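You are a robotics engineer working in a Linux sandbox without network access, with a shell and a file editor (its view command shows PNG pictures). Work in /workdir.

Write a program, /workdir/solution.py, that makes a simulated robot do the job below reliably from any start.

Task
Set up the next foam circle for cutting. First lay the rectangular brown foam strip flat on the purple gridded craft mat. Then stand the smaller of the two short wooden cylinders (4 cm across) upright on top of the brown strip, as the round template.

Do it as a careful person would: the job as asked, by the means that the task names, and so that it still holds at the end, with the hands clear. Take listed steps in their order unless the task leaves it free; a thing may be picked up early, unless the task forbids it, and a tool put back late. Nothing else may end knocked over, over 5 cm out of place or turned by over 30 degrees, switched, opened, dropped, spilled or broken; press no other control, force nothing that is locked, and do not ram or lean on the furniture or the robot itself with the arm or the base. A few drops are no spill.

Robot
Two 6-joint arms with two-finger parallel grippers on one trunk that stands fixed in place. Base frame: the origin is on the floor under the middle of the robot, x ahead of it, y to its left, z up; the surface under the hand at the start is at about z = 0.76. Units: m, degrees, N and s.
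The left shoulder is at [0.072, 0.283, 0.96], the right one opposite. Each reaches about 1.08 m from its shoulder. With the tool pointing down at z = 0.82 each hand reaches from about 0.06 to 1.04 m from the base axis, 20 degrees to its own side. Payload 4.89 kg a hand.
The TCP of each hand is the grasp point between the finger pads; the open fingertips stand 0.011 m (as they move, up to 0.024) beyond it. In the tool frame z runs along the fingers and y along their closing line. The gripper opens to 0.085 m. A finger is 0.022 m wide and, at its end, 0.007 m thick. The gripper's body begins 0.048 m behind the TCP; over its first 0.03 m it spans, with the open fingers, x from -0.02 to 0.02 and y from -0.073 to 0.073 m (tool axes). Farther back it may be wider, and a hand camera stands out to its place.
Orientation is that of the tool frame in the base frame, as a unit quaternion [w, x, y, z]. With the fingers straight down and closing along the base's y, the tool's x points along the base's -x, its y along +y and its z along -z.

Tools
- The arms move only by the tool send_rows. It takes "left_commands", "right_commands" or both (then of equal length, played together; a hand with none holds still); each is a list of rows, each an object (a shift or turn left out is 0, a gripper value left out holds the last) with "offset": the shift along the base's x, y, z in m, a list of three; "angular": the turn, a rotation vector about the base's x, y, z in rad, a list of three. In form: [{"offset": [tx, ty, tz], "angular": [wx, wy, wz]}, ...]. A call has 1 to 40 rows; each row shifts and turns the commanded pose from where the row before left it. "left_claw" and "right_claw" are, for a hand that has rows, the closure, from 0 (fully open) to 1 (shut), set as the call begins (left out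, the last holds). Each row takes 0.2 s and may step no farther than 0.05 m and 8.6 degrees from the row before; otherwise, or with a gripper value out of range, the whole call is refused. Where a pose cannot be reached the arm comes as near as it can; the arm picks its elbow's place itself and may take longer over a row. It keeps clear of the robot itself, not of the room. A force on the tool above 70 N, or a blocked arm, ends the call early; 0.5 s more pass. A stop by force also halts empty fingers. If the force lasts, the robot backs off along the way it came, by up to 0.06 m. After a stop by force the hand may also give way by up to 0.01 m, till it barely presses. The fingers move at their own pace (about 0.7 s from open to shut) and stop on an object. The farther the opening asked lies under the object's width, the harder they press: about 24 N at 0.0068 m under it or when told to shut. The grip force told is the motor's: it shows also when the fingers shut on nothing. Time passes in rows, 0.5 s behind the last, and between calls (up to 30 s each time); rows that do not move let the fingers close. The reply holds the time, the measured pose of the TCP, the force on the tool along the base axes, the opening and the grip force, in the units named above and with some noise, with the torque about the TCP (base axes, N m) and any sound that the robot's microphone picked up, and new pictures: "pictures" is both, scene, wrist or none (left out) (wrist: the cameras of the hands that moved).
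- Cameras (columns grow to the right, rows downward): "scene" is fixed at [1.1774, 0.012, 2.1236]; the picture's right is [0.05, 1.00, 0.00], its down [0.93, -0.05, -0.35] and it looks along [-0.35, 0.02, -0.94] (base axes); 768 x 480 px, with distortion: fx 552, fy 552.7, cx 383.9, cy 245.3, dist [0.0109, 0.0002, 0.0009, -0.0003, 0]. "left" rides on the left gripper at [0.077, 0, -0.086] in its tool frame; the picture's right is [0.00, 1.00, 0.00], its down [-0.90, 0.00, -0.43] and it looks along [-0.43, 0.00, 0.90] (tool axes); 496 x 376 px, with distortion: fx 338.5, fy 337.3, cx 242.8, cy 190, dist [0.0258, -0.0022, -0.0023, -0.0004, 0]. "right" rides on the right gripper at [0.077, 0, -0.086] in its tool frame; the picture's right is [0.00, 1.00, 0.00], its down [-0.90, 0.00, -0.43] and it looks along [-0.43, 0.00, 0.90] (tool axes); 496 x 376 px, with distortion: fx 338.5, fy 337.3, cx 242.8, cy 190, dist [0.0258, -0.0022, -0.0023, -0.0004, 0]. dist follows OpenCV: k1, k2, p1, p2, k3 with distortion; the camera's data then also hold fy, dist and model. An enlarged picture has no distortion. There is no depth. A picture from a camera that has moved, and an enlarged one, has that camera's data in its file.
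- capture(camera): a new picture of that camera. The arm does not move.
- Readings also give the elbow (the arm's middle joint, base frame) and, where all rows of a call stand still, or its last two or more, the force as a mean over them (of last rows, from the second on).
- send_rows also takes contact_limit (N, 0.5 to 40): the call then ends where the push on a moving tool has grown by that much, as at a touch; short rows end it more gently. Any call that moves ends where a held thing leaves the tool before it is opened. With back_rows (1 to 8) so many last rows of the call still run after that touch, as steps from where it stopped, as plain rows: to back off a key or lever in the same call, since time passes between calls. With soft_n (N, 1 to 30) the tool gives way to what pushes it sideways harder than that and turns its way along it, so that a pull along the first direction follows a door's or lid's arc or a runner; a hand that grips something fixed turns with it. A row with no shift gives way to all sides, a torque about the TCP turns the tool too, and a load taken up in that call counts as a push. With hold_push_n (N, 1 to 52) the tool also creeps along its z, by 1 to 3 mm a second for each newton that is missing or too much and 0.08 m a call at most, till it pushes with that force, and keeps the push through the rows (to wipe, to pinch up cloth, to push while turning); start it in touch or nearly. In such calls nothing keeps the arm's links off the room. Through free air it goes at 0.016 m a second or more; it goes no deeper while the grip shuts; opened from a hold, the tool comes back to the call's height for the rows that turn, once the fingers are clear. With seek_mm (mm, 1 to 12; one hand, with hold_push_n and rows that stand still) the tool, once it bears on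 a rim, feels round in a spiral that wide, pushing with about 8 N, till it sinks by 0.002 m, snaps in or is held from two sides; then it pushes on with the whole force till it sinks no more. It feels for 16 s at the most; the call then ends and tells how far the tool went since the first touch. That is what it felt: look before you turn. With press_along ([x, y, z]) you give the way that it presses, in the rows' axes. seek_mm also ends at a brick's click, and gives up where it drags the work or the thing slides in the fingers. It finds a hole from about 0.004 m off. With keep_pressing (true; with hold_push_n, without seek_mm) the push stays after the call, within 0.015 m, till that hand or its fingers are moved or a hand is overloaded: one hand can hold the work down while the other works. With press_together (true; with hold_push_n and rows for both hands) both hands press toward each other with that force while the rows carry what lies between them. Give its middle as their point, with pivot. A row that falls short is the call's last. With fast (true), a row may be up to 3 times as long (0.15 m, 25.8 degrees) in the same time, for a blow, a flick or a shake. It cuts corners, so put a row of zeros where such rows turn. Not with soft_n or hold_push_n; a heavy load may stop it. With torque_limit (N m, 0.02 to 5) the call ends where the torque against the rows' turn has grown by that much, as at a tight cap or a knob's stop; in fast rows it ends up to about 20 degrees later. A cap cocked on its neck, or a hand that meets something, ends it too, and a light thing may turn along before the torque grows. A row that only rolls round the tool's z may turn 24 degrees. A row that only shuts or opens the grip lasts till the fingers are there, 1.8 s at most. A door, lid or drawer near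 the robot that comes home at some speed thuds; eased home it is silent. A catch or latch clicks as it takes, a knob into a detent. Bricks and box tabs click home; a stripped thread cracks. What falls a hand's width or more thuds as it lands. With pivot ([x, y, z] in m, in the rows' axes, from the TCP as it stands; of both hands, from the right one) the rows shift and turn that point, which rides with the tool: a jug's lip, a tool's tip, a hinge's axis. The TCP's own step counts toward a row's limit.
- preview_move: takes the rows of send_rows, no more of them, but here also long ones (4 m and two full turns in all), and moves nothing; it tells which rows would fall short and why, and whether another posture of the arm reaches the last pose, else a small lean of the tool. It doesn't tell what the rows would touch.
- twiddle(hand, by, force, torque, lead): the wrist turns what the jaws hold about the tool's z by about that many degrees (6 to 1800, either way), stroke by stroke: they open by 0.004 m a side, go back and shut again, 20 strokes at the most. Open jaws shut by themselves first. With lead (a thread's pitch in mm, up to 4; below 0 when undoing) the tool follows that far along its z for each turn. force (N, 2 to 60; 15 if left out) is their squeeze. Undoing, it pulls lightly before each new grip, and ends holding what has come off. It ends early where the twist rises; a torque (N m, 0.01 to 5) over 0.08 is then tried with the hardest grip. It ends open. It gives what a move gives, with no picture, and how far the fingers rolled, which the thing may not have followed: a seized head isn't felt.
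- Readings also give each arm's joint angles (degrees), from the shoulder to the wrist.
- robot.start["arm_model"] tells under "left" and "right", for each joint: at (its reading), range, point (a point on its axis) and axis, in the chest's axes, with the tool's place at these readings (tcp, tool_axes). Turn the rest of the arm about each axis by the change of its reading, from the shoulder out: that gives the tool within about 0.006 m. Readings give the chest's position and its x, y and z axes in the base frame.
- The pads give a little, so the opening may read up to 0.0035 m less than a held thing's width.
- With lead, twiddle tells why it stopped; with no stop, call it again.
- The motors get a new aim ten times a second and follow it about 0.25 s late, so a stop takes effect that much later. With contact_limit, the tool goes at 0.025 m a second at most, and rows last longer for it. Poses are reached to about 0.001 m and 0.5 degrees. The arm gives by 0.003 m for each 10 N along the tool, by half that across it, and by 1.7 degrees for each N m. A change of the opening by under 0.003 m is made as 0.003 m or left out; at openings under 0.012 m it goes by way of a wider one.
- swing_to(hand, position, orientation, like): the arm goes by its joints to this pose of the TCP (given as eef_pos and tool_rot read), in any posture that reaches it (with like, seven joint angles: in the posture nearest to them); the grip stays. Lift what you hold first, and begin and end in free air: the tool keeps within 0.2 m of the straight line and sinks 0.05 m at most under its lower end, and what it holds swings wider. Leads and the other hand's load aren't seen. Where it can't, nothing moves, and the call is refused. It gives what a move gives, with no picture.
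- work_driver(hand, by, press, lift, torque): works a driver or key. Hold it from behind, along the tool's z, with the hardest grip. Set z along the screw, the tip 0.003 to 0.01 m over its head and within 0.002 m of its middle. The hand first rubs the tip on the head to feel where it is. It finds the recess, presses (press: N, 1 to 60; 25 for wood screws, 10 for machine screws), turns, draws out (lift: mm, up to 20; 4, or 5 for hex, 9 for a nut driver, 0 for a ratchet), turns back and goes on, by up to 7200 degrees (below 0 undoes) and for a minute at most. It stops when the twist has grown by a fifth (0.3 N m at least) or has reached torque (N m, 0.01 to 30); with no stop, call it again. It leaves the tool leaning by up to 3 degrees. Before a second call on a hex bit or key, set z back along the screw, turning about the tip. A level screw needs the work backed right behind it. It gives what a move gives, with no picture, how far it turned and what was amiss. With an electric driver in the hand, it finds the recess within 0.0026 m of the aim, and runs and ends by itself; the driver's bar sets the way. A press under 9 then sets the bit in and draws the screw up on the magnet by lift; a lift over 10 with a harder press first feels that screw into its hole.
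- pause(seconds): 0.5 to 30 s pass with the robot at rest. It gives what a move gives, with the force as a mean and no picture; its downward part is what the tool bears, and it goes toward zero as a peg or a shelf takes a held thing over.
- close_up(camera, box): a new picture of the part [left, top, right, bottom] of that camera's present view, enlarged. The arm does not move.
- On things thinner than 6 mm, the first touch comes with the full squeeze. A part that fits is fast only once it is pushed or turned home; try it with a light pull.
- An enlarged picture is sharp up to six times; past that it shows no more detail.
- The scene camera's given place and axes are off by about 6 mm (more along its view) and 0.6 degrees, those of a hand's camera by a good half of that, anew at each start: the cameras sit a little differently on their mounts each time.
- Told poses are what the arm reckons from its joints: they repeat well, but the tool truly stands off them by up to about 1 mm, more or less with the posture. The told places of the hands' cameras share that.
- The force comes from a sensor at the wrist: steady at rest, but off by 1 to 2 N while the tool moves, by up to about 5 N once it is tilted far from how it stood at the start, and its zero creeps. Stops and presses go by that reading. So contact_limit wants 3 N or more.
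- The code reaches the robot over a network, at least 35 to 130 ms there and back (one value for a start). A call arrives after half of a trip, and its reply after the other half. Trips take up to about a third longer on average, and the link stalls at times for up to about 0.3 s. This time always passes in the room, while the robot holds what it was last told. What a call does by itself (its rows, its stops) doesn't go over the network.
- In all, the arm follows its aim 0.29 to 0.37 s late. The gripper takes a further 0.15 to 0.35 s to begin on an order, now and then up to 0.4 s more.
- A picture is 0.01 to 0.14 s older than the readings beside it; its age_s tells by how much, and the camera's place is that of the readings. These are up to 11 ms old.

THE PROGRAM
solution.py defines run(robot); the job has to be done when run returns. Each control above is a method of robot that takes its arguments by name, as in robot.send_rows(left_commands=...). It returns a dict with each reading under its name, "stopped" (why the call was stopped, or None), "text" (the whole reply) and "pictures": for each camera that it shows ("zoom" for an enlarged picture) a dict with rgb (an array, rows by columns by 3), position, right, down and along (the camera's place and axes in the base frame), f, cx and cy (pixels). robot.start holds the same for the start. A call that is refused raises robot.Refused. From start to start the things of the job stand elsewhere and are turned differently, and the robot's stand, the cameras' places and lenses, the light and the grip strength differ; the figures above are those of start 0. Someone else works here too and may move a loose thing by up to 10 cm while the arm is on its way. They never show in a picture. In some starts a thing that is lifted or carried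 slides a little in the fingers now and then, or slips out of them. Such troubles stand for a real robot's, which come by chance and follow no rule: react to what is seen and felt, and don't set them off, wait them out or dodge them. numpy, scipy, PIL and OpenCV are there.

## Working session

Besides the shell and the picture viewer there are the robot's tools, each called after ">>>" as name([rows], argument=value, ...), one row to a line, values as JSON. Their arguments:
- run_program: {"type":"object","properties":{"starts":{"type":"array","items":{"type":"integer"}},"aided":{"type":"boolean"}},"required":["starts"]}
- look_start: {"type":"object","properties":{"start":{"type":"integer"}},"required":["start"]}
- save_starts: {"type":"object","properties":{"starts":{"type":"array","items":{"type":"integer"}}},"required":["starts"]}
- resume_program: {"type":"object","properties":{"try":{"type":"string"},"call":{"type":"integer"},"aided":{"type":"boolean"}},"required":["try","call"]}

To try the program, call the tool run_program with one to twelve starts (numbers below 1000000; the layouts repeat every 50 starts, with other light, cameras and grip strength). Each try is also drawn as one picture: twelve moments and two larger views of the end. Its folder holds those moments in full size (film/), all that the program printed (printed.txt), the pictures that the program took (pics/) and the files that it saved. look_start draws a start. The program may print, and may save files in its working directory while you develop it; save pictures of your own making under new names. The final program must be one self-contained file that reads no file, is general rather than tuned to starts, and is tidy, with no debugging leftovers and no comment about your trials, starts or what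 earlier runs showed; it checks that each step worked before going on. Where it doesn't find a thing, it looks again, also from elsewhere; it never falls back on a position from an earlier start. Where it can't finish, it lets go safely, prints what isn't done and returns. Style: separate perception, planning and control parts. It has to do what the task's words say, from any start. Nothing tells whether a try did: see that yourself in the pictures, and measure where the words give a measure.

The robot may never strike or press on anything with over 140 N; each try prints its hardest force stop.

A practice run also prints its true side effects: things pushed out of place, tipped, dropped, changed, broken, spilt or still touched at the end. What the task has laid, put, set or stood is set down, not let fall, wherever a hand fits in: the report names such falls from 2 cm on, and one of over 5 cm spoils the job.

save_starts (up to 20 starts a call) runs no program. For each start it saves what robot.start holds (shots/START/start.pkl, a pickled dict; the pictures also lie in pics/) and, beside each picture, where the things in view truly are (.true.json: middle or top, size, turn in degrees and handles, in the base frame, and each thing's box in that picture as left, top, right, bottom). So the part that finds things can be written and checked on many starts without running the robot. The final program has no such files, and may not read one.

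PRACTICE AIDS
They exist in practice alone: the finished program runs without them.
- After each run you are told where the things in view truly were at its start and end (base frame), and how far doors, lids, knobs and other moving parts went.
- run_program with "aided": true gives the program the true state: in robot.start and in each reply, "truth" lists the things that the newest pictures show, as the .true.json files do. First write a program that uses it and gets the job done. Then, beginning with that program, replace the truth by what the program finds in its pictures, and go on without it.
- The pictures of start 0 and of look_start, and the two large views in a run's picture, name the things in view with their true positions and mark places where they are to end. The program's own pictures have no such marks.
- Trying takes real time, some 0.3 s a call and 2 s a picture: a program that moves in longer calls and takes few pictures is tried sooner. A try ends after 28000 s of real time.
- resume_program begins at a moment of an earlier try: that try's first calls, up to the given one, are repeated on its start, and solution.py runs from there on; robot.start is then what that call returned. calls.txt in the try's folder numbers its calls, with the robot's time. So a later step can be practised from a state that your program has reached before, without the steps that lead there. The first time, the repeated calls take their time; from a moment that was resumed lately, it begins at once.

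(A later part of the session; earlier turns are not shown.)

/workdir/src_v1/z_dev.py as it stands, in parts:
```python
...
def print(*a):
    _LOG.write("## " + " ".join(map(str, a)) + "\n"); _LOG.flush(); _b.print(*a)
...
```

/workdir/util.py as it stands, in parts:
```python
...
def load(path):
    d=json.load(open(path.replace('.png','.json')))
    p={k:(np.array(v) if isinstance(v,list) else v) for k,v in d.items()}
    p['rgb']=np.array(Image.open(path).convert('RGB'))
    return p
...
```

```bash
cd /workdir && cat src/b_perception.py
```

```text
# ---------------------------------------------------------------------------------------------
# Perception
# ---------------------------------------------------------------------------------------------

WORK_AREA = np.array([[0.2, -0.75], [1.3, 0.75]])
SIDEWAYS_ERRORS = 0.0004 * np.arange(-22, 23)  # by which a hand's camera may sit off its place


@dataclass
class Strip:
    centre: np.ndarray
    angle: float  # of its long side

    def offset_of(self, point):
        """Where a point lies from the strip's middle: along it and across it."""
        shift = point[:2] - self.centre
        return shift @ direction(self.angle), shift @ direction(self.angle + 90)

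    def rim(self, margin=0.0):
        """Points all round the strip, this far outside its edges."""
        points, normals = rectangle_outline()
        along, across = (points + margin * normals).T
        return (self.centre + np.outer(along, direction(self.angle))
                + np.outer(across, direction(self.angle + 90)))


@dataclass
class Mat:
    outline: np.ndarray  # convex polygon
    spots: np.ndarray  # points on its bare face
    room: np.ndarray  # from each spot to the nearest edge, or thing on the mat

    def depth_of(self, point):
        """How far a point lies inside the mat; below zero outside it."""
        return cv2.pointPolygonTest(self.outline, (float(point[0]), float(point[1])), True)

    def bare_at(self, point):
        return np.linalg.norm(self.spots - point, axis=1).min() < 0.005


def project(picture, points):
    """The pixels (column, row) at which a picture shows these base points."""
    rays = points - np.asarray(picture["position"])
    depth = np.maximum(rays @ picture["along"], 1e-3)
    x = np.clip(rays @ picture["right"] / depth, -2, 2)
    y = np.clip(rays @ picture["down"] / depth, -2, 2)
    k1, k2, p1, p2, k3 = picture.get("dist", np.zeros(5))
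    r2 = x * x + y * y
    gain = 1 + r2 * (k1 + r2 * (k2 + r2 * k3))
    u = x * gain + 2 * p1 * x * y + p2 * (r2 + 2 * x * x)
    v = y * gain + 2 * p2 * x * y + p1 * (r2 + 2 * y * y)
    return picture["f"] * u + picture["cx"], picture.get("fy", picture["f"]) * v + picture["cy"]


def displaced(picture, shift):
    """The same picture with its camera's place shifted."""
    return {**picture, "position": picture["position"] + shift}


def footprint(picture, z):
    """The corners (low, high) of the box on the plane z that holds all the picture shows."""
    rows, columns = picture["rgb"].shape[:2]
    eye = np.asarray(picture["position"])
    corners = []
    for column, row in product((0, columns), (0, rows)):
        ray = (picture["along"] + picture["right"] * (column - picture["cx"]) / picture["f"]
               + picture["down"] * (row - picture["cy"]) / picture["f"])
        corners.append(eye[:2] + ray[:2] * (eye[2] - z) / max(-ray[2], 0.2))
    return np.min(corners, axis=0), np.max(corners, axis=0)


def colours_at(picture, points):
    """The colours that a picture shows at base points of shape (m, n, 3), and which it shows."""
    u, v = project(picture, points)
    rows, columns = picture["rgb"].shape[:2]
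    rgb = cv2.remap(picture["rgb"].astype(np.float32), u.astype(np.float32),
                    v.astype(np.float32), cv2.INTER_LINEAR, borderMode=cv2.BORDER_REPLICATE)
    return rgb, (u >= 0) & (u <= columns - 1) & (v >= 0) & (v <= rows - 1)


def tints(rgb):
    """Redness and yellowness, as log ratios that the light's strength leaves alone, and light."""
    logs = np.log(rgb + 4)
    return logs[..., 0] - logs[..., 1], logs[..., 1] - logs[..., 2], rgb[..., 1]


def contrast(a, b):
    """How much colours differ, on a scale that suits both shadow and bright light."""
    return np.linalg.norm(np.sqrt(a) - np.sqrt(b), axis=-1)


def finger_symmetry(picture, tips):
    """How well the fingers mirror each other if their middle shows each of SIDEWAYS_ERRORS off.

    tips holds the inner faces of the two fingertips, as the arm reckons them.
    """
    step, middle = SIDEWAYS_ERRORS[1] - SIDEWAYS_ERRORS[0], tips.mean(axis=0)
    down, right = np.meshgrid(np.arange(-0.018, 0.012, step), step * np.arange(-180, 181),
                              indexing="ij")
    rgb, _ = colours_at(picture, middle + np.multiply.outer(down, picture["down"])
                        + np.multiply.outer(right, picture["right"]))
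    red, _, light = tints(cv2.GaussianBlur(rgb, (0, 0), 1.5))
    edges = np.tanh(15 * np.gradient(np.dstack([red, 0.35 * np.log(light + 4)]), axis=1))
    half_gap = np.linalg.norm(tips[0] - middle)
    span = np.arange(int((half_gap - 0.003) / step), int((half_gap + 0.017) / step))
    axes = 180 + np.round(SIDEWAYS_ERRORS / step).astype(int)
    return np.array([-np.mean(edges[:, axis - span] * edges[:, axis + span]) for axis in axes])


class TopView:
    """A picture redrawn as a map of the level plane z; rows follow x and columns follow y."""

    def __init__(self, picture, z, near=None, within=0.2):
        low, high = footprint(picture, z)
        area = WORK_AREA if near is None else np.array([near[:2] - within, near[:2] + within])
        self.low = np.maximum(low, area[0])
        high = np.maximum(np.minimum(high, area[1]), self.low + 0.02)
        self.range = picture["position"][2] - z
        self.step = 0.8 * self.range / picture["f"]
        x, y = np.meshgrid(np.arange(self.low[0], high[0], self.step),
                           np.arange(self.low[1], high[1], self.step), indexing="ij")
        rgb, self.seen = colours_at(picture, np.stack([x, y, np.full_like(x, z)], axis=-1))
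        self.rgb = cv2.GaussianBlur(rgb, (0, 0), max(0.9, 0.0005 / self.step))
        self.red, self.yellow, self.light = tints(self.rgb)

    def sample(self, points):
        """The colours at base points, given as an array of shape (m, n, 2)."""
        cells = ((points - self.low) / self.step).astype(np.float32)
        return cv2.remap(self.rgb, cells[..., 1], cells[..., 0], cv2.INTER_LINEAR,
                         borderMode=cv2.BORDER_REPLICATE)

    def right_size(self, scale, tolerance):
        """Whether a thing seen at this scale has its size, given the doubt in the range."""
        return abs(scale - 1) < tolerance + 0.01 / self.range

    def blobs(self, mask, thinnest, areas):
        """Yields the outline and the cells of each patch of the mask with an area in range."""
        size = 2 * max(1, int(thinnest / self.step / 2)) + 1
        kernel = cv2.getStructuringElement(cv2.MORPH_ELLIPSE, (size, size))
        mask = cv2.morphologyEx((mask & self.seen).astype(np.uint8), cv2.MORPH_OPEN, kernel)
        count, labels, stats, _ = cv2.connectedComponentsWithStats(mask)
        for label in range(1, count):
            if areas[0] < stats[label, cv2.CC_STAT_AREA] * self.step ** 2 < areas[1]:
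                cells = labels == label
                contours, _ = cv2.findContours(cells.astype(np.uint8), cv2.RETR_EXTERNAL,
                                               cv2.CHAIN_APPROX_SIMPLE)
                outline = self.low + contours[0][:, 0, ::-1] * self.step
                yield outline.astype(np.float32), cells


def bounding_box(outline):
    """The centre, length, width and angle of the smallest rectangle round some points."""
    centre, (a, b), angle = cv2.minAreaRect(outline * 1000)
    return np.array(centre) / 1000, max(a, b) / 1000, min(a, b) / 1000, angle + 90 * (b > a)


def rectangle_outline():
    """Points on the strip's edges and their outward normals, in the strip's own axes."""
    points, normals = [], []
    for side in (-1, 1):
        for along in np.linspace(-0.47, 0.47, 24) * STRIP_LENGTH:
            points.append((along, side * STRIP_WIDTH / 2))
            normals.append((0, side))
        for across in np.linspace(-0.43, 0.43, 10) * STRIP_WIDTH:
            points.append((side * STRIP_LENGTH / 2, across))
            normals.append((side, 0))
    return np.array(points), np.array(normals)


def circle_outline():
    """Points on the rim of the cylinder's top and their outward normals."""
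    normals = direction(np.arange(0, 360, 6)).T
    return normals * CYLINDER_WIDTH / 2, normals


def fit_outline(view, outline, centre, angle, turn_span):
    """Shifts, turns and scales an outline on to the view's colour edges.

    Returns its centre, angle and scale, and the contrast found at each of its points.
    """
    points, normals = (part @ np.array([1, 1j]) for part in outline)
    spans = np.array([0.005, 0.005, turn_span, 0.004 / np.abs(points).max()])
    grid = np.array(list(product(*(np.linspace(-s, s, 7 if s else 1) for s in spans))))
    best = np.array([centre[0], centre[1], angle, 1])
    for shrink in (1, 0.4, 0.15, 0.05):
        x, y, angles, scales = (best + shrink * grid).T[..., None]
        turn = np.exp(1j * np.radians(angles))
        edge = x + 1j * y + turn * scales * points
        reach = turn * normals * max(view.step, 0.0005, 0.0012 * shrink)
        inner, outer = (view.sample(np.dstack([p.real, p.imag]))
                        for p in (edge - reach, edge + reach))
        steps = contrast(inner, outer)
        winner = np.sqrt(steps).mean(axis=1).argmax()
        best = best + shrink * grid[winner]
    return best[:2], best[2], best[3], steps[winner]


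def strip_evidence(view, strip, scale):
    """The share of a supposed strip's rim that shows brown against a less yellow surface."""
    inset = max(0.002, 2 * view.step)
    rims = np.array([strip.rim(-inset), strip.rim(inset)])
    inner, outer = view.sample(strip.centre + scale * (rims - strip.centre))
    red, yellow, _ = tints(inner)
    return np.mean((red > 0.35) & (yellow > 0.1) & (yellow - tints(outer)[1] > 0.1)
                   & (outer.sum(axis=1) > 0.45 * inner.sum(axis=1)))


def find_strip(picture, surface, near=None, ignore=()):
    """The brown strip, or None. The cylinder or the fingers may hide its middle."""
    view = TopView(picture, surface + STRIP_THICKNESS, near)
    full = STRIP_LENGTH * STRIP_WIDTH
    tried, found = [], []
    for yellow, red in ((0.12, 0.38), (0.18, 0.44), (0.25, 0.48), (0.33, 0.55), (0.42, 0.6)):
        mask = (view.yellow > yellow) & (view.red > red)
        pieces = [outline for outline, cells in view.blobs(mask, 0.005, (0.05 * full, 1.4 * full))
                  if np.median(view.red[cells]) > 0.46 and np.median(view.yellow[cells]) > 0.22]
        for outline in pieces + [np.vstack(pair) for pair in combinations(pieces, 2)]:
            centre, length, width, angle = bounding_box(outline)
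            if (abs(length / STRIP_LENGTH - 1) > 0.14 or abs(width / STRIP_WIDTH - 1) > 0.24
                    or among(centre, tried, 0.002) or among(centre, ignore, 0.035)):
                continue
            tried.append(centre)
            centre, angle, scale, _ = fit_outline(view, rectangle_outline(), centre, angle, 4)
            strip = Strip(centre, angle)
            evidence = strip_evidence(view, strip, scale)
            DBG.append((centre, scale, evidence))
            if view.right_size(scale, 0.055) and evidence > 0.5:
                found.append((evidence, strip))
    return max(found, key=lambda candidate: candidate[0])[1] if found else None


def find_cylinder(picture, surface, near=None, within=0.2, ignore=()):
    """The centre of the upright small cylinder, known by its pale round top, or None."""
    view = TopView(picture, surface + CYLINDER_HEIGHT, near, within)
    masks = [(view.red < red) & (view.yellow > yellow)
             for red in (0.45, 0.6) for yellow in (0.04, 0.1, 0.17, 0.25)]
    masks += [view.light > level for level in (50, 75, 110, 160, 215)]
    full = np.pi * CYLINDER_WIDTH ** 2 / 4
    tried, found = [], []
    for mask in masks:
        for outline, cells in view.blobs(mask, 0.01, (0.6 * full, 1.8 * full)):
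            centre, length, width, _ = bounding_box(outline)
            if (length > 1.55 * CYLINDER_WIDTH or width < 0.7 * CYLINDER_WIDTH
                    or among(centre, tried, 0.002) or among(centre, ignore, 0.035)):
                continue
            tried.append(centre)
            centre, _, scale, steps = fit_outline(view, circle_outline(), centre, 0, 0)
            face = view.sample(centre + np.multiply.outer([0.3, 0.5, 0.7], circle_outline()[0]))
            red, yellow, light = tints(np.median(face, axis=(0, 1)))
            wooden = red < 0.5 and light > 40 and (0.08 < yellow < 0.5 or light > 235)
            sharpness = np.percentile(steps, 20)
            mottling = face[..., 1].std() / max(light, 1)
            DBG.append((centre, scale, sharpness, red, yellow, light, mottling))
            if wooden and view.right_size(scale, 0.08) and sharpness > 0.5:
                found.append((abs(scale - 1) + 0.5 * mottling - 0.04 * np.log(sharpness), centre))
    return min(found, key=lambda candidate: candidate[0])[1] if found else None


DBG = []
def find_mat(picture):
    """The mat, known as a broad pale patch that is more purple than all round it, or None."""
    view = TopView(picture, TABLE_Z + MAT_RISE)
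    purple, yellow, light = (cv2.GaussianBlur(channel, (0, 0), 0.002 / view.step)
                             for channel in (view.red - view.yellow, view.yellow, view.light))
    found = []
    for least in np.arange(0.04, 0.36, 0.03):
        mask = (purple > least) & (purple < least + 0.25) & (yellow < 0.08) & (light > 60)
        for outline, cells in view.blobs(mask, 0.015, (0.5 * MAT_AREA, 1.15 * MAT_AREA)):
            gap = cv2.distanceTransform((~cells).astype(np.uint8), cv2.DIST_L2, 5) * view.step
            around = purple[view.seen & (gap > 0.006) & (gap < 0.015)]
            margin = min(np.percentile(purple[cells], 10) - least,
                         least - np.percentile(around, 60))
            if margin > 0.01 and cv2.contourArea(cv2.convexHull(outline)) < 1.15 * MAT_AREA:
                found.append((margin, cells))
    if not found:
        return None
    _, cells = max(found, key=lambda candidate: candidate[0])
    even = (cells & (purple > np.median(purple[cells]) - 0.06)
            & (light > 0.65 * np.median(light[cells])))
    outline, cells = next(view.blobs(even, 0.03, (0.4 * MAT_AREA, np.inf)), (None, None))
    if outline is None:
        return None
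    room = cv2.distanceTransform(np.pad(cells, 1).astype(np.uint8), cv2.DIST_L2, 5)[1:-1, 1:-1]
    spots = view.low + np.argwhere(cells) * view.step
    return Mat(cv2.convexHull(outline), spots, room[cells] * view.step)
```

```bash
cd /workdir && cat solution.py | tail -60; ls runs | tail -20; cat test_plan.py; cat summ.py; cat util.py
```

```text
        hand, _, _ = self.take_cylinder(self.cylinder_home, yaws_near(0))
        hand.park()

    def stand_cylinder(self):
        hand, pick, place = self.take_cylinder(self.strip.centre, yaws_near(self.strip.angle))
        surface = TABLE_Z + MAT_RISE
        # The held cylinder and the strip are measured in one picture, so camera errors cancel.
        for _ in range(5):
            picture, pose = hand.look(), hand.pose
            held = find_cylinder(picture, pose.point[2] - CYLINDER_CLEARANCE, pose.point, 0.05)
            strip = find_strip(picture, surface, pose.point)
            if strip is None or not lies_inside(strip, self.mat):
                self.put_back(hand, pick, "the strip was not seen where it had been")
            if held is None:
                self.put_back(hand, pick, "the cylinder does not sit right in the fingers")
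            miss = strip.centre - held
            hand.settle_at(place.over(pose.point[:2] + miss).at_height(MAT_RISE + 0.017))
            if np.linalg.norm(miss) < 0.0025 and pose.point[2] < surface + 0.022:
                break
        else:
            self.put_back(hand, pick, "the cylinder could not be lined up with the strip")
        hand.touch_down(surface + STRIP_THICKNESS)
        hand.release()
        self.cylinder_settings += 1
        hand.move(hand.pose.raised(0.06), 0.015)
        picture = hand.look()
        strip = find_strip(picture, surface, strip.centre)
        cylinder = find_cylinder(picture, surface + STRIP_THICKNESS, hand.pose.point, 0.08)
        if strip is None or cylinder is None:
            raise Setback("the cylinder was not seen standing on the strip")
        along, across = strip.offset_of(cylinder)
        print(f"The cylinder stands {along * 1000:.1f} mm along and {across * 1000:.1f} mm across "
              "from the strip's middle.")
        self.cylinder_set_down = abs(across) < 0.0005 + 0.001 * self.cylinder_settings


def run(robot):
    job = Job(robot)
    try:
        left = job.run()
    finally:
        job.park()
    print(f"Not done: {left}." if left else "Done: the cylinder stands on the strip, on the mat.")

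def run(robot):
    import time
    hand = Hand(robot, "right")
    for side,pick,place in (("right",Pose(np.array([0.391,0.292,0.76]),175,32),Pose(np.array([0.87,0.069,0.76]),170,32)),
                     ("left",Pose(np.array([0.391,0.292,0.76]),-50,32),Pose(np.array([0.87,0.069,0.76]),-170,32)),
                     ("left",Pose(np.array([0.391,0.292,0.76]),-150,32),Pose(np.array([0.87,0.069,0.76]),-170,32))):
        hand = Hand(robot, side)
        here=hand.pose; rows=[]
        tcp, rotation = np.array(hand.read("eef_pos")), hand.rotation
        for goal in (pick.at_height(0.14), pick, place, place.at_height(0.14)):
            for here in here.steps_to(goal, 0.3, 60):
                rows.append({"offset": (here.tcp - tcp).tolist(), "angular": (here.rotation * rotation.inv()).as_rotvec().tolist()})
                tcp, rotation = here.tcp, here.rotation
        t=time.time()
        r=robot.preview_move(**{side+"_commands":rows})
        print(len(rows), time.time()-t, {k:v for k,v in r.items() if k!='pictures'})
009_start14
009_start2
009_start20
009_start3
009_start4
009_start6
009_start7
009_start8
009_start9
010_start10
010_start11
010_start12
010_start13
010_start18
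010_start21
010_start27
010_start30
010_start37
010_start39
011_start10
import json,pickle,numpy as np,time
from per import *
for i in range(40):
    s=pickle.load(open(f'shots/{i}/start.pkl','rb')); p=s['pictures']['scene']
    t=json.load(open(f'shots/{i}/pics/000_scene.true.json'))['things']
    t0=time.time(); arms={k:Kinematics(s,k) for k in SIDES}
    spot=spot_on_mat(find_mat(p))
    a=plan_transfer(arms,np.array(t[0]['centre'][:2]),yaws_along(t[0]['yaw']+90),spot,yaws_near(0))
    b=a and plan_transfer(arms,np.array(t[2]['centre'][:2]),range(-200,201,25),spot,yaws_near(a[2].yaw))
    f=lambda a: a and f"{a[0]:5} {a[1].point[:2].round(2)} {a[1].yaw:.0f}>{a[2].yaw:.0f} p{a[1].pitch} s{arms[a[0]].transfer_strain(*a[1:]):.2f}"
    print(i,spot.round(3),f(a),'|',f(b),'%.1f'%(time.time()-t0))
import sys,glob,re
for d in sorted(glob.glob(f'runs/{sys.argv[1]}_start*')):
    L=open(d+'/log.txt').read().splitlines()
    print(d, len(L)); print('\n'.join('   '+l for l in L if l.startswith('##')))
import json, numpy as np, cv2
from PIL import Image
def load(path):
    d=json.load(open(path.replace('.png','.json')))
    p={k:(np.array(v) if isinstance(v,list) else v) for k,v in d.items()}
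    p['rgb']=np.array(Image.open(path).convert('RGB'))
    return p
import glob, os
def cases(pattern='runs/0*_start*'):
    """(file, cam, strip truth, cyl truth, mat truth) for all logged pictures"""
    out=[]
    for d in sorted(glob.glob(pattern)):
        if not os.path.exists(d+'/truth.jsonl'): continue
        pics=[f for f in sorted(glob.glob(d+'/pics/*.png')) if not os.path.basename(f).startswith('000')]
        T=[json.loads(l) for l in open(d+'/truth.jsonl')]
        if len(pics)!=len(T): print('mismatch',d,len(pics),len(T)); continue
        for f,t in zip(pics,T):
            th=t['things']
            st=next((x for x in th if x['name']=='foam strip'),None)
            cy=next((x for x in th if x['name']=='small wooden cake tier'),None)
            mt=next((x for x in th if x['name']=='gridded craft mat'),None)
            out.append((f,t['cam'],st,cy,mt))
    return out
```

```bash
cd /workdir && cat runs/011_start10/printed.txt | cut -c1-1500; cat runs/010_start10/log.txt | cut -c1-220 | sed -n 1,45p
```

```text
7 0.25400638580322266 {'stopped': None, 'text': 'right hand would fall short: row 4 (row 4: the arm would meet the other arm; short by 0.089 m and 0.0 degrees; another posture of the arm reaches the last pose)', 'right hand would fall short': 'row 4 (row 4: the arm would meet the other arm; short by 0.089 m and 0.0 degrees; another posture of the arm reaches the last pose)'}
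7 0.11849737167358398 {'stopped': None, 'text': 'every row is in reach', 'every row is in reach': ''}
7 0.13504314422607422 {'stopped': None, 'text': 'every row is in reach', 'every row is in reach': ''}
1 send left t=1.9 n=6 [0.4889, 0.5802, 1.0619] F[0.8, 0.5, -0.6] op=0.0851 g=0.1 J[-38, -6, 0, 108, 102, 90, -38] 
2 send right t=4.5 n=10 [0.4884, -0.5801, 1.0623] F[-0.3, 0.2, -0.4] op=0.0851 g=0.1 J[-38, -6, 0, 108, 102, 90, -38] 
3 capt scene t=None [('foam ', [0.561, -0.062, 0.761], -147.0, 0), ('small', [0.391, 0.292, 0.77], -119.0, 0)]
4 send right t=10.6 n=17 [0.5513, -0.0542, 0.9249] F[-0.1, 0.1, -0.7] op=0.0564 g=0.1 J[36, 26, 0, 96, 120, 122, -86] 
5 capt right t=None [('foam ', [0.561, -0.062, 0.761], -147.0, 0), ('small', [0.391, 0.292, 0.77], -119.0, 0)]
6 send right t=12.2 n=3 [0.56, -0.058, 0.8186] F[-0.5, 0.8, 0.8] op=0.0564 g=0.1 J[35, 36, 0, 100, 134, 122, -88] 
7 capt right t=None [('foam ', [0.561, -0.062, 0.761], -147.0, 0), ('small', [0.391, 0.292, 0.77], -119.0, 0)]
8 send right t=13.5 n=1 [0.5597, -0.0567, 0.8145] F[-0.7, 0.4, 0.1] op=0.0564 g=0.0 J[36, 36, 0, 100, 135, 122, -87] 
9 send right t=14.4 n=1 [0.5588, -0.0562, 0.8148] F[-0.7, 0.7, 0.0] op=0.0564 g=0.0 J[36, 36, 0, 100, 135, 122, -87] 
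10 send right t=17.9 n=17 [0.5586, -0.0567, 0.7829] F[-1.3, 0.4, 1.0] op=0.0564 g=0.1 J[36, 39, 0, 100, 138, 122, -87] stopped in row 15 (right hand): the force on the tool changed by as mu
11 send right t=18.7 n=1 [0.5585, -0.0565, 0.7851] F[-1.0, 0.0, -0.4] op=0.0564 g=0.1 J[36, 39, 0, 100, 137, 122, -87] 
12 send right t=20.6 n=3 [0.5585, -0.0565, 0.7852] F[-1.3, 0.3, 0.1] op=0.042 g=9.4 J[36, 39, 0, 100, 137, 122, -87] 
13 send right t=22.2 n=5 [0.558, -0.0566, 0.8191] F[-0.8, 0.5, -0.2] op=0.042 g=9.4 J[36, 35, 0, 100, 135, 122, -88] 
14 send right t=25.7 n=14 [0.864, 0.0698, 0.8196] F[-0.2, 0.6, 0.1] op=0.042 g=8.9 J[28, 66, 0, 47, 139, 109, -147] 
15 send right t=29.1 n=17 [0.8637, 0.0698, 0.7911] F[0.5, 1.2, 0.6] op=0.042 g=8.9 J[28, 68, 0, 48, 142, 109, -147] stopped in row 14 (right hand): the force on the tool changed by as mu
16 send right t=30.7 n=3 [0.8637, 0.0698, 0.7911] F[0.4, 1.0, 0.2] op=0.0604 g=0.1 J[28, 68, 0, 48, 142, 109, -147] 
17 send right t=32.1 n=4 [0.864, 0.0699, 0.8707] F[0.6, 0.7, -0.5] op=0.0604 g=0.0 J[28, 63, 0, 46, 135, 109, -147] 
18 capt right t=None [('foam ', [0.87, 0.069, 0.767], -100.0, 0), ('small', [0.391, 0.292, 0.77], -119.0, 0)]
19 send right t=33.4 n=2 [0.8637, 0.07, 0.925] F[0.7, 0.6, 0.0] op=0.0604 g=0.0 J[28, 60, 0, 43, 129, 109, -147] 
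20 send right t=38.9 n=24 [0.4896, -0.5802, 1.0624] F[-0.3, 0.8, -0.2] op=0.0604 g=0.0 J[-38, -6, 0, 108, 102, 90, -38] 
21 capt scene t=None [('foam ', [0.87, 0.069, 0.767], -100.0, 0), ('small', [0.391, 0.292, 0.77], -119.0, 0)]
22 capt scene t=None [('foam ', [0.87, 0.069, 0.767], -100.0, 0), ('small', [0.391, 0.292, 0.77], -119.0, 0)]
23 send right t=47.0 n=24 [0.3854, 0.2929, 0.9245] F[0.4, 1.0, -0.3] op=0.0604 g=0.2 J[64, 42, 0, 73, 128, 120, -114] 
24 capt right t=None [('foam ', [0.87, 0.069, 0.767], -100.0, 0), ('small', [0.391, 0.292, 0.77], -119.0, 0)]
25 send right t=48.2 n=3 [0.3853, 0.2931, 0.8773] F[0.7, 1.0, 0.7] op=0.0604 g=0.0 J[64, 45, 0, 75, 133, 120, -114] 
## Setback: the right arm fell short of its goal (None).
26 send right t=49.3 n=2 [0.3852, 0.2928, 0.9242] F[0.5, 0.9, -0.5] op=0.0604 g=0.0 J[64, 42, 0, 73, 128, 120, -114] 
27 send right t=54.9 n=24 [0.4894, -0.5803, 1.0627] F[-0.7, 0.6, -0.2] op=0.0604 g=0.0 J[-38, -6, 0, 108, 102, 90, -38] 
28 capt scene t=None [('foam ', [0.87, 0.069, 0.767], -100.0, 0), ('small', [0.391, 0.292, 0.77], -119.0, 0)]
29 send right t=63.2 n=24 [0.3859, 0.2924, 0.9241] F[0.5, 0.9, 0.0] op=0.0604 g=0.0 J[64, 42, 0, 73, 128, 120, -114] 
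30 capt right t=None [('foam ', [0.87, 0.069, 0.767], -100.0, 0), ('small', [0.391, 0.292, 0.77], -119.0, 0)]
31 send right t=64.5 n=3 [0.3845, 0.2933, 0.8767] F[0.6, 0.9, 0.0] op=0.0604 g=0.1 J[65, 45, 0, 75, 133, 120, -114] 
## Setback: the right arm fell short of its goal (None).
32 send right t=66.4 n=2 [0.3845, 0.2932, 0.9233] F[0.2, 0.3, 0.1] op=0.0604 g=0.2 J[65, 42, 0, 73, 127, 120, -114] 
33 send right t=71.9 n=24 [0.49, -0.5798, 1.0621] F[-0.7, 0.5, 0.0] op=0.0604 g=0.0 J[-37, -6, 0, 108, 102, 90, -37] 
34 capt scene t=None [('foam ', [0.87, 0.069, 0.767], -100.0, 0), ('small', [0.391, 0.292, 0.77], -119.0, 0)]
35 send right t=79.3 n=24 [0.3855, 0.293, 0.9244] F[0.0, 0.9, 0.5] op=0.0604 g=0.0 J[64, 42, 0, 73, 127, 120, -114] 
36 capt right t=None [('foam ', [0.87, 0.069, 0.767], -100.0, 0), ('small', [0.391, 0.292, 0.77], -119.0, 0)]
37 send right t=80.5 n=3 [0.3847, 0.2929, 0.8764] F[0.2, 0.9, 0.0] op=0.0604 g=0.0 J[64, 45, 0, 75, 133, 120, -114] 
## Setback: the right arm fell short of its goal (None).
38 send right t=81.6 n=2 [0.3852, 0.2929, 0.925] F[0.5, 0.5, 0.1] op=0.0604 g=0.1 J[64, 42, 0, 73, 128, 120, -114] 
39 send right t=87.0 n=24 [0.4893, -0.5806, 1.0618] F[-0.2, 0.2, 0.1] op=0.0604 g=0.0 J[-38, -6, 0, 108, 102, 90, -38] 
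40 capt scene t=None [('foam ', [0.87, 0.069, 0.767], -100.0, 0), ('small', [0.391, 0.292, 0.77], -119.0, 0)]
41 send right t=94.8 n=24 [0.3862, 0.2927, 0.9243] F[-0.2, 0.8, 0.4] op=0.0604 g=0.0 J[64, 42, 0, 73, 128, 120, -114] 
42 capt right t=None [('foam ', [0.87, 0.069, 0.767], -100.0, 0), ('small', [0.391, 0.292, 0.77], -119.0, 0)]
```

```bash
cd /workdir && python test_plan.py; python - <<'E'
import pickle
s=pickle.load(open('shots/10/start.pkl','rb'))
for k in ('left','right'):
    m=s['arm_model'][k]; print(k, m['range'], m['at'])
E
```

```text
0 [0.934 0.045] left  [ 0.5  -0.02] -139>-170 p32 s0.12 | left  [0.6 0.3] -150>-170 p32 s0.12 2.0
1 [0.92  0.001] right [0.6  0.01] 148>170 p32 s0.04 | right [ 0.58 -0.14] 150>170 p32 s0.04 1.2
2 [0.959 0.003] right [ 0.57 -0.3 ] 133>170 p32 s0.35 | right [ 0.64 -0.12] 150>170 p32 s0.35 1.4
3 [0.919 0.003] right [ 0.53 -0.22] 81>170 p32 s0.03 | right [ 0.65 -0.09] 150>170 p32 s0.03 1.3
4 [0.865 0.048] left  [0.6  0.02] -158>-170 p32 s0.08 | left  [ 0.46 -0.07] -175>-170 p32 s0.08 1.2
5 [0.969 0.   ] right [ 0.6  -0.13] 37>180 p32 s0.74 | left  [0.68 0.32] -150>-180 p32 s0.73 1.3
6 [0.928 0.001] right [ 0.56 -0.  ] 89>170 p32 s0.04 | left  [0.65 0.22] -150>-170 p32 s0.04 1.3
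7 [0.96  0.006] right [ 0.67 -0.21] 34>170 p32 s0.44 | right [ 0.47 -0.04] 175>170 p32 s0.44 1.4
8 [0.984 0.054] left  [ 0.66 -0.01] -82>-170 p32 s0.34 | left  [0.54 0.27] -100>-170 p32 s0.34 1.3
9 [0.879 0.001] right [ 0.54 -0.28] 92>170 p32 s0.02 | left  [0.59 0.22] -150>-180 p32 s0.44 1.4
10 [0.867 0.06 ] right [ 0.56 -0.06] 123>170 p32 s0.00 | left  [0.39 0.29] -50>-170 p32 s0.10 1.2
11 [0.976 0.008] right [ 0.55 -0.33] 34>180 p32 s1.16 | left  [ 0.7  -0.07] -175>-180 p32 s0.87 1.3
12 [0.928 0.008] right [ 0.46 -0.22] 32>170 p32 s0.03 | right [0.57 0.02] 175>170 p32 s0.03 1.3
13 [0.93  0.012] right [ 0.58 -0.11] 149>170 p32 s0.03 | right [ 0.42 -0.09] 125>170 p32 s0.03 1.4
14 [0.931 0.006] left  [ 0.43 -0.09] -155>-170 p32 s0.05 | left  [ 0.56 -0.07] -175>-170 p32 s0.05 1.2
15 [ 0.87  -0.014] left  [ 0.59 -0.03] -141>-170 p32 s0.01 | left  [0.57 0.08] -175>-170 p32 s0.04 1.5
16 [0.936 0.002] left  [0.6  0.11] -41>-170 p32 s0.05 | left  [0.49 0.23] -100>-170 p32 s0.05 1.2
17 [0.92  0.008] right [ 0.58 -0.2 ] 143>170 p32 s0.03 | right [0.63 0.09] 175>170 p32 s0.03 1.3
18 [0.937 0.043] left  [0.42 0.06] -67>-170 p32 s0.11 | left  [0.41 0.3 ] -50>-170 p32 s0.11 1.3
19 [0.92  0.051] right [ 0.44 -0.27] 63>170 p32 s0.08 | right [0.53 0.04] 175>170 p32 s0.08 1.2
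20 [0.926 0.055] left  [0.42 0.18] -88>-170 p32 s0.13 | left  [0.48 0.16] -125>-160 p32 s0.01 1.2
21 [0.926 0.02 ] left  [ 0.42 -0.11] -193>-170 p32 s0.09 | left  [ 0.6  -0.14] -175>-170 p32 s0.07 1.3
22 [0.931 0.024] right [ 0.48 -0.17] 139>170 p32 s0.16 | right [0.56 0.03] 175>170 p32 s0.04 1.3
23 [ 0.869 -0.001] right [ 0.6  -0.17] 10>170 p32 s0.02 | right [ 0.51 -0.09] 150>170 p32 s0.02 1.2
24 [0.914 0.006] right [ 0.64 -0.17] 169>170 p32 s0.15 | right [0.5  0.13] 175>170 p32 s0.03 1.3
25 [ 0.888 -0.002] right [ 0.51 -0.32] 46>170 p32 s0.03 | right [0.49 0.02] 175>170 p32 s0.03 1.3
26 [0.908 0.   ] left  [0.44 0.06] -130>-170 p32 s0.03 | left  [0.63 0.24] -150>-170 p32 s0.03 1.4
27 [ 0.856 -0.032] right [ 0.38 -0.32] 43>170 p32 s0.12 | left  [0.43 0.19] -100>-180 p32 s0.29 1.3
28 [ 0.866 -0.   ] right [ 0.47 -0.07] 135>170 p32 s0.02 | right [0.44 0.07] 175>170 p32 s0.02 1.4
29 [0.921 0.008] right [ 0.59 -0.25] -11>170 p32 s0.03 | left  [0.44 0.25] -75>-170 p32 s0.05 1.2
30 [0.928 0.005] right [ 0.51 -0.3 ] 104>170 p32 s0.08 | right [ 0.62 -0.1 ] 150>170 p32 s0.04 1.2
31 [0.924 0.012] right [ 0.6  -0.27] 16>170 p32 s0.03 | right [ 0.55 -0.02] 175>170 p32 s0.03 1.3
32 [0.926 0.017] left  [0.54 0.06] -72>-170 p32 s0.06 | left  [0.42 0.14] -125>-170 p32 s0.06 1.3
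33 [0.928 0.004] right [ 0.5  -0.32] 82>170 p32 s0.04 | right [0.48 0.08] 175>170 p32 s0.04 1.3
34 [ 0.918 -0.005] right [ 0.42 -0.04] 161>170 p32 s0.05 | right [ 0.56 -0.11] 150>170 p32 s0.04 1.2
35 [ 0.93  -0.014] right [ 0.58 -0.22] 130>170 p32 s0.06 | left  [0.56 0.19] -150>-180 p32 s0.46 1.3
36 [0.915 0.065] right [ 0.44 -0.16] 30>180 p32 s0.27 | left  [0.55 0.02] -175>-170 p32 s0.15 1.2
37 [0.975 0.002] right [ 0.57 -0.23] 165>180 p32 s0.95 | left  [0.47 0.19] -100>-180 p32 s0.89 1.2
38 [0.929 0.016] right [0.48 0.08] 134>170 p32 s0.03 | left  [0.58 0.29] -125>-170 p32 s0.06 1.2
39 [0.977 0.014] right [ 0.54 -0.33] -28>180 p32 s1.35 | left  [0.67 0.02] -175>-180 p32 s0.82 1.3
left [[-170.0, 170.0], [-95.0, 112.0], [0.0, 0.0], [2.0, 164.0], [-66.0, 273.0], [-170.0, 170.0], [-175.0, 175.0]] [-11.55, 0.61, 0.0, 114.81, 115.4, 89.99, -11.56]
right [[-170.0, 170.0], [-95.0, 112.0], [0.0, 0.0], [2.0, 164.0], [-66.0, 273.0], [-170.0, 170.0], [-175.0, 175.0]] [3.06, 16.47, 0.0, 83.82, 100.31, 90.02, 3.06]
```

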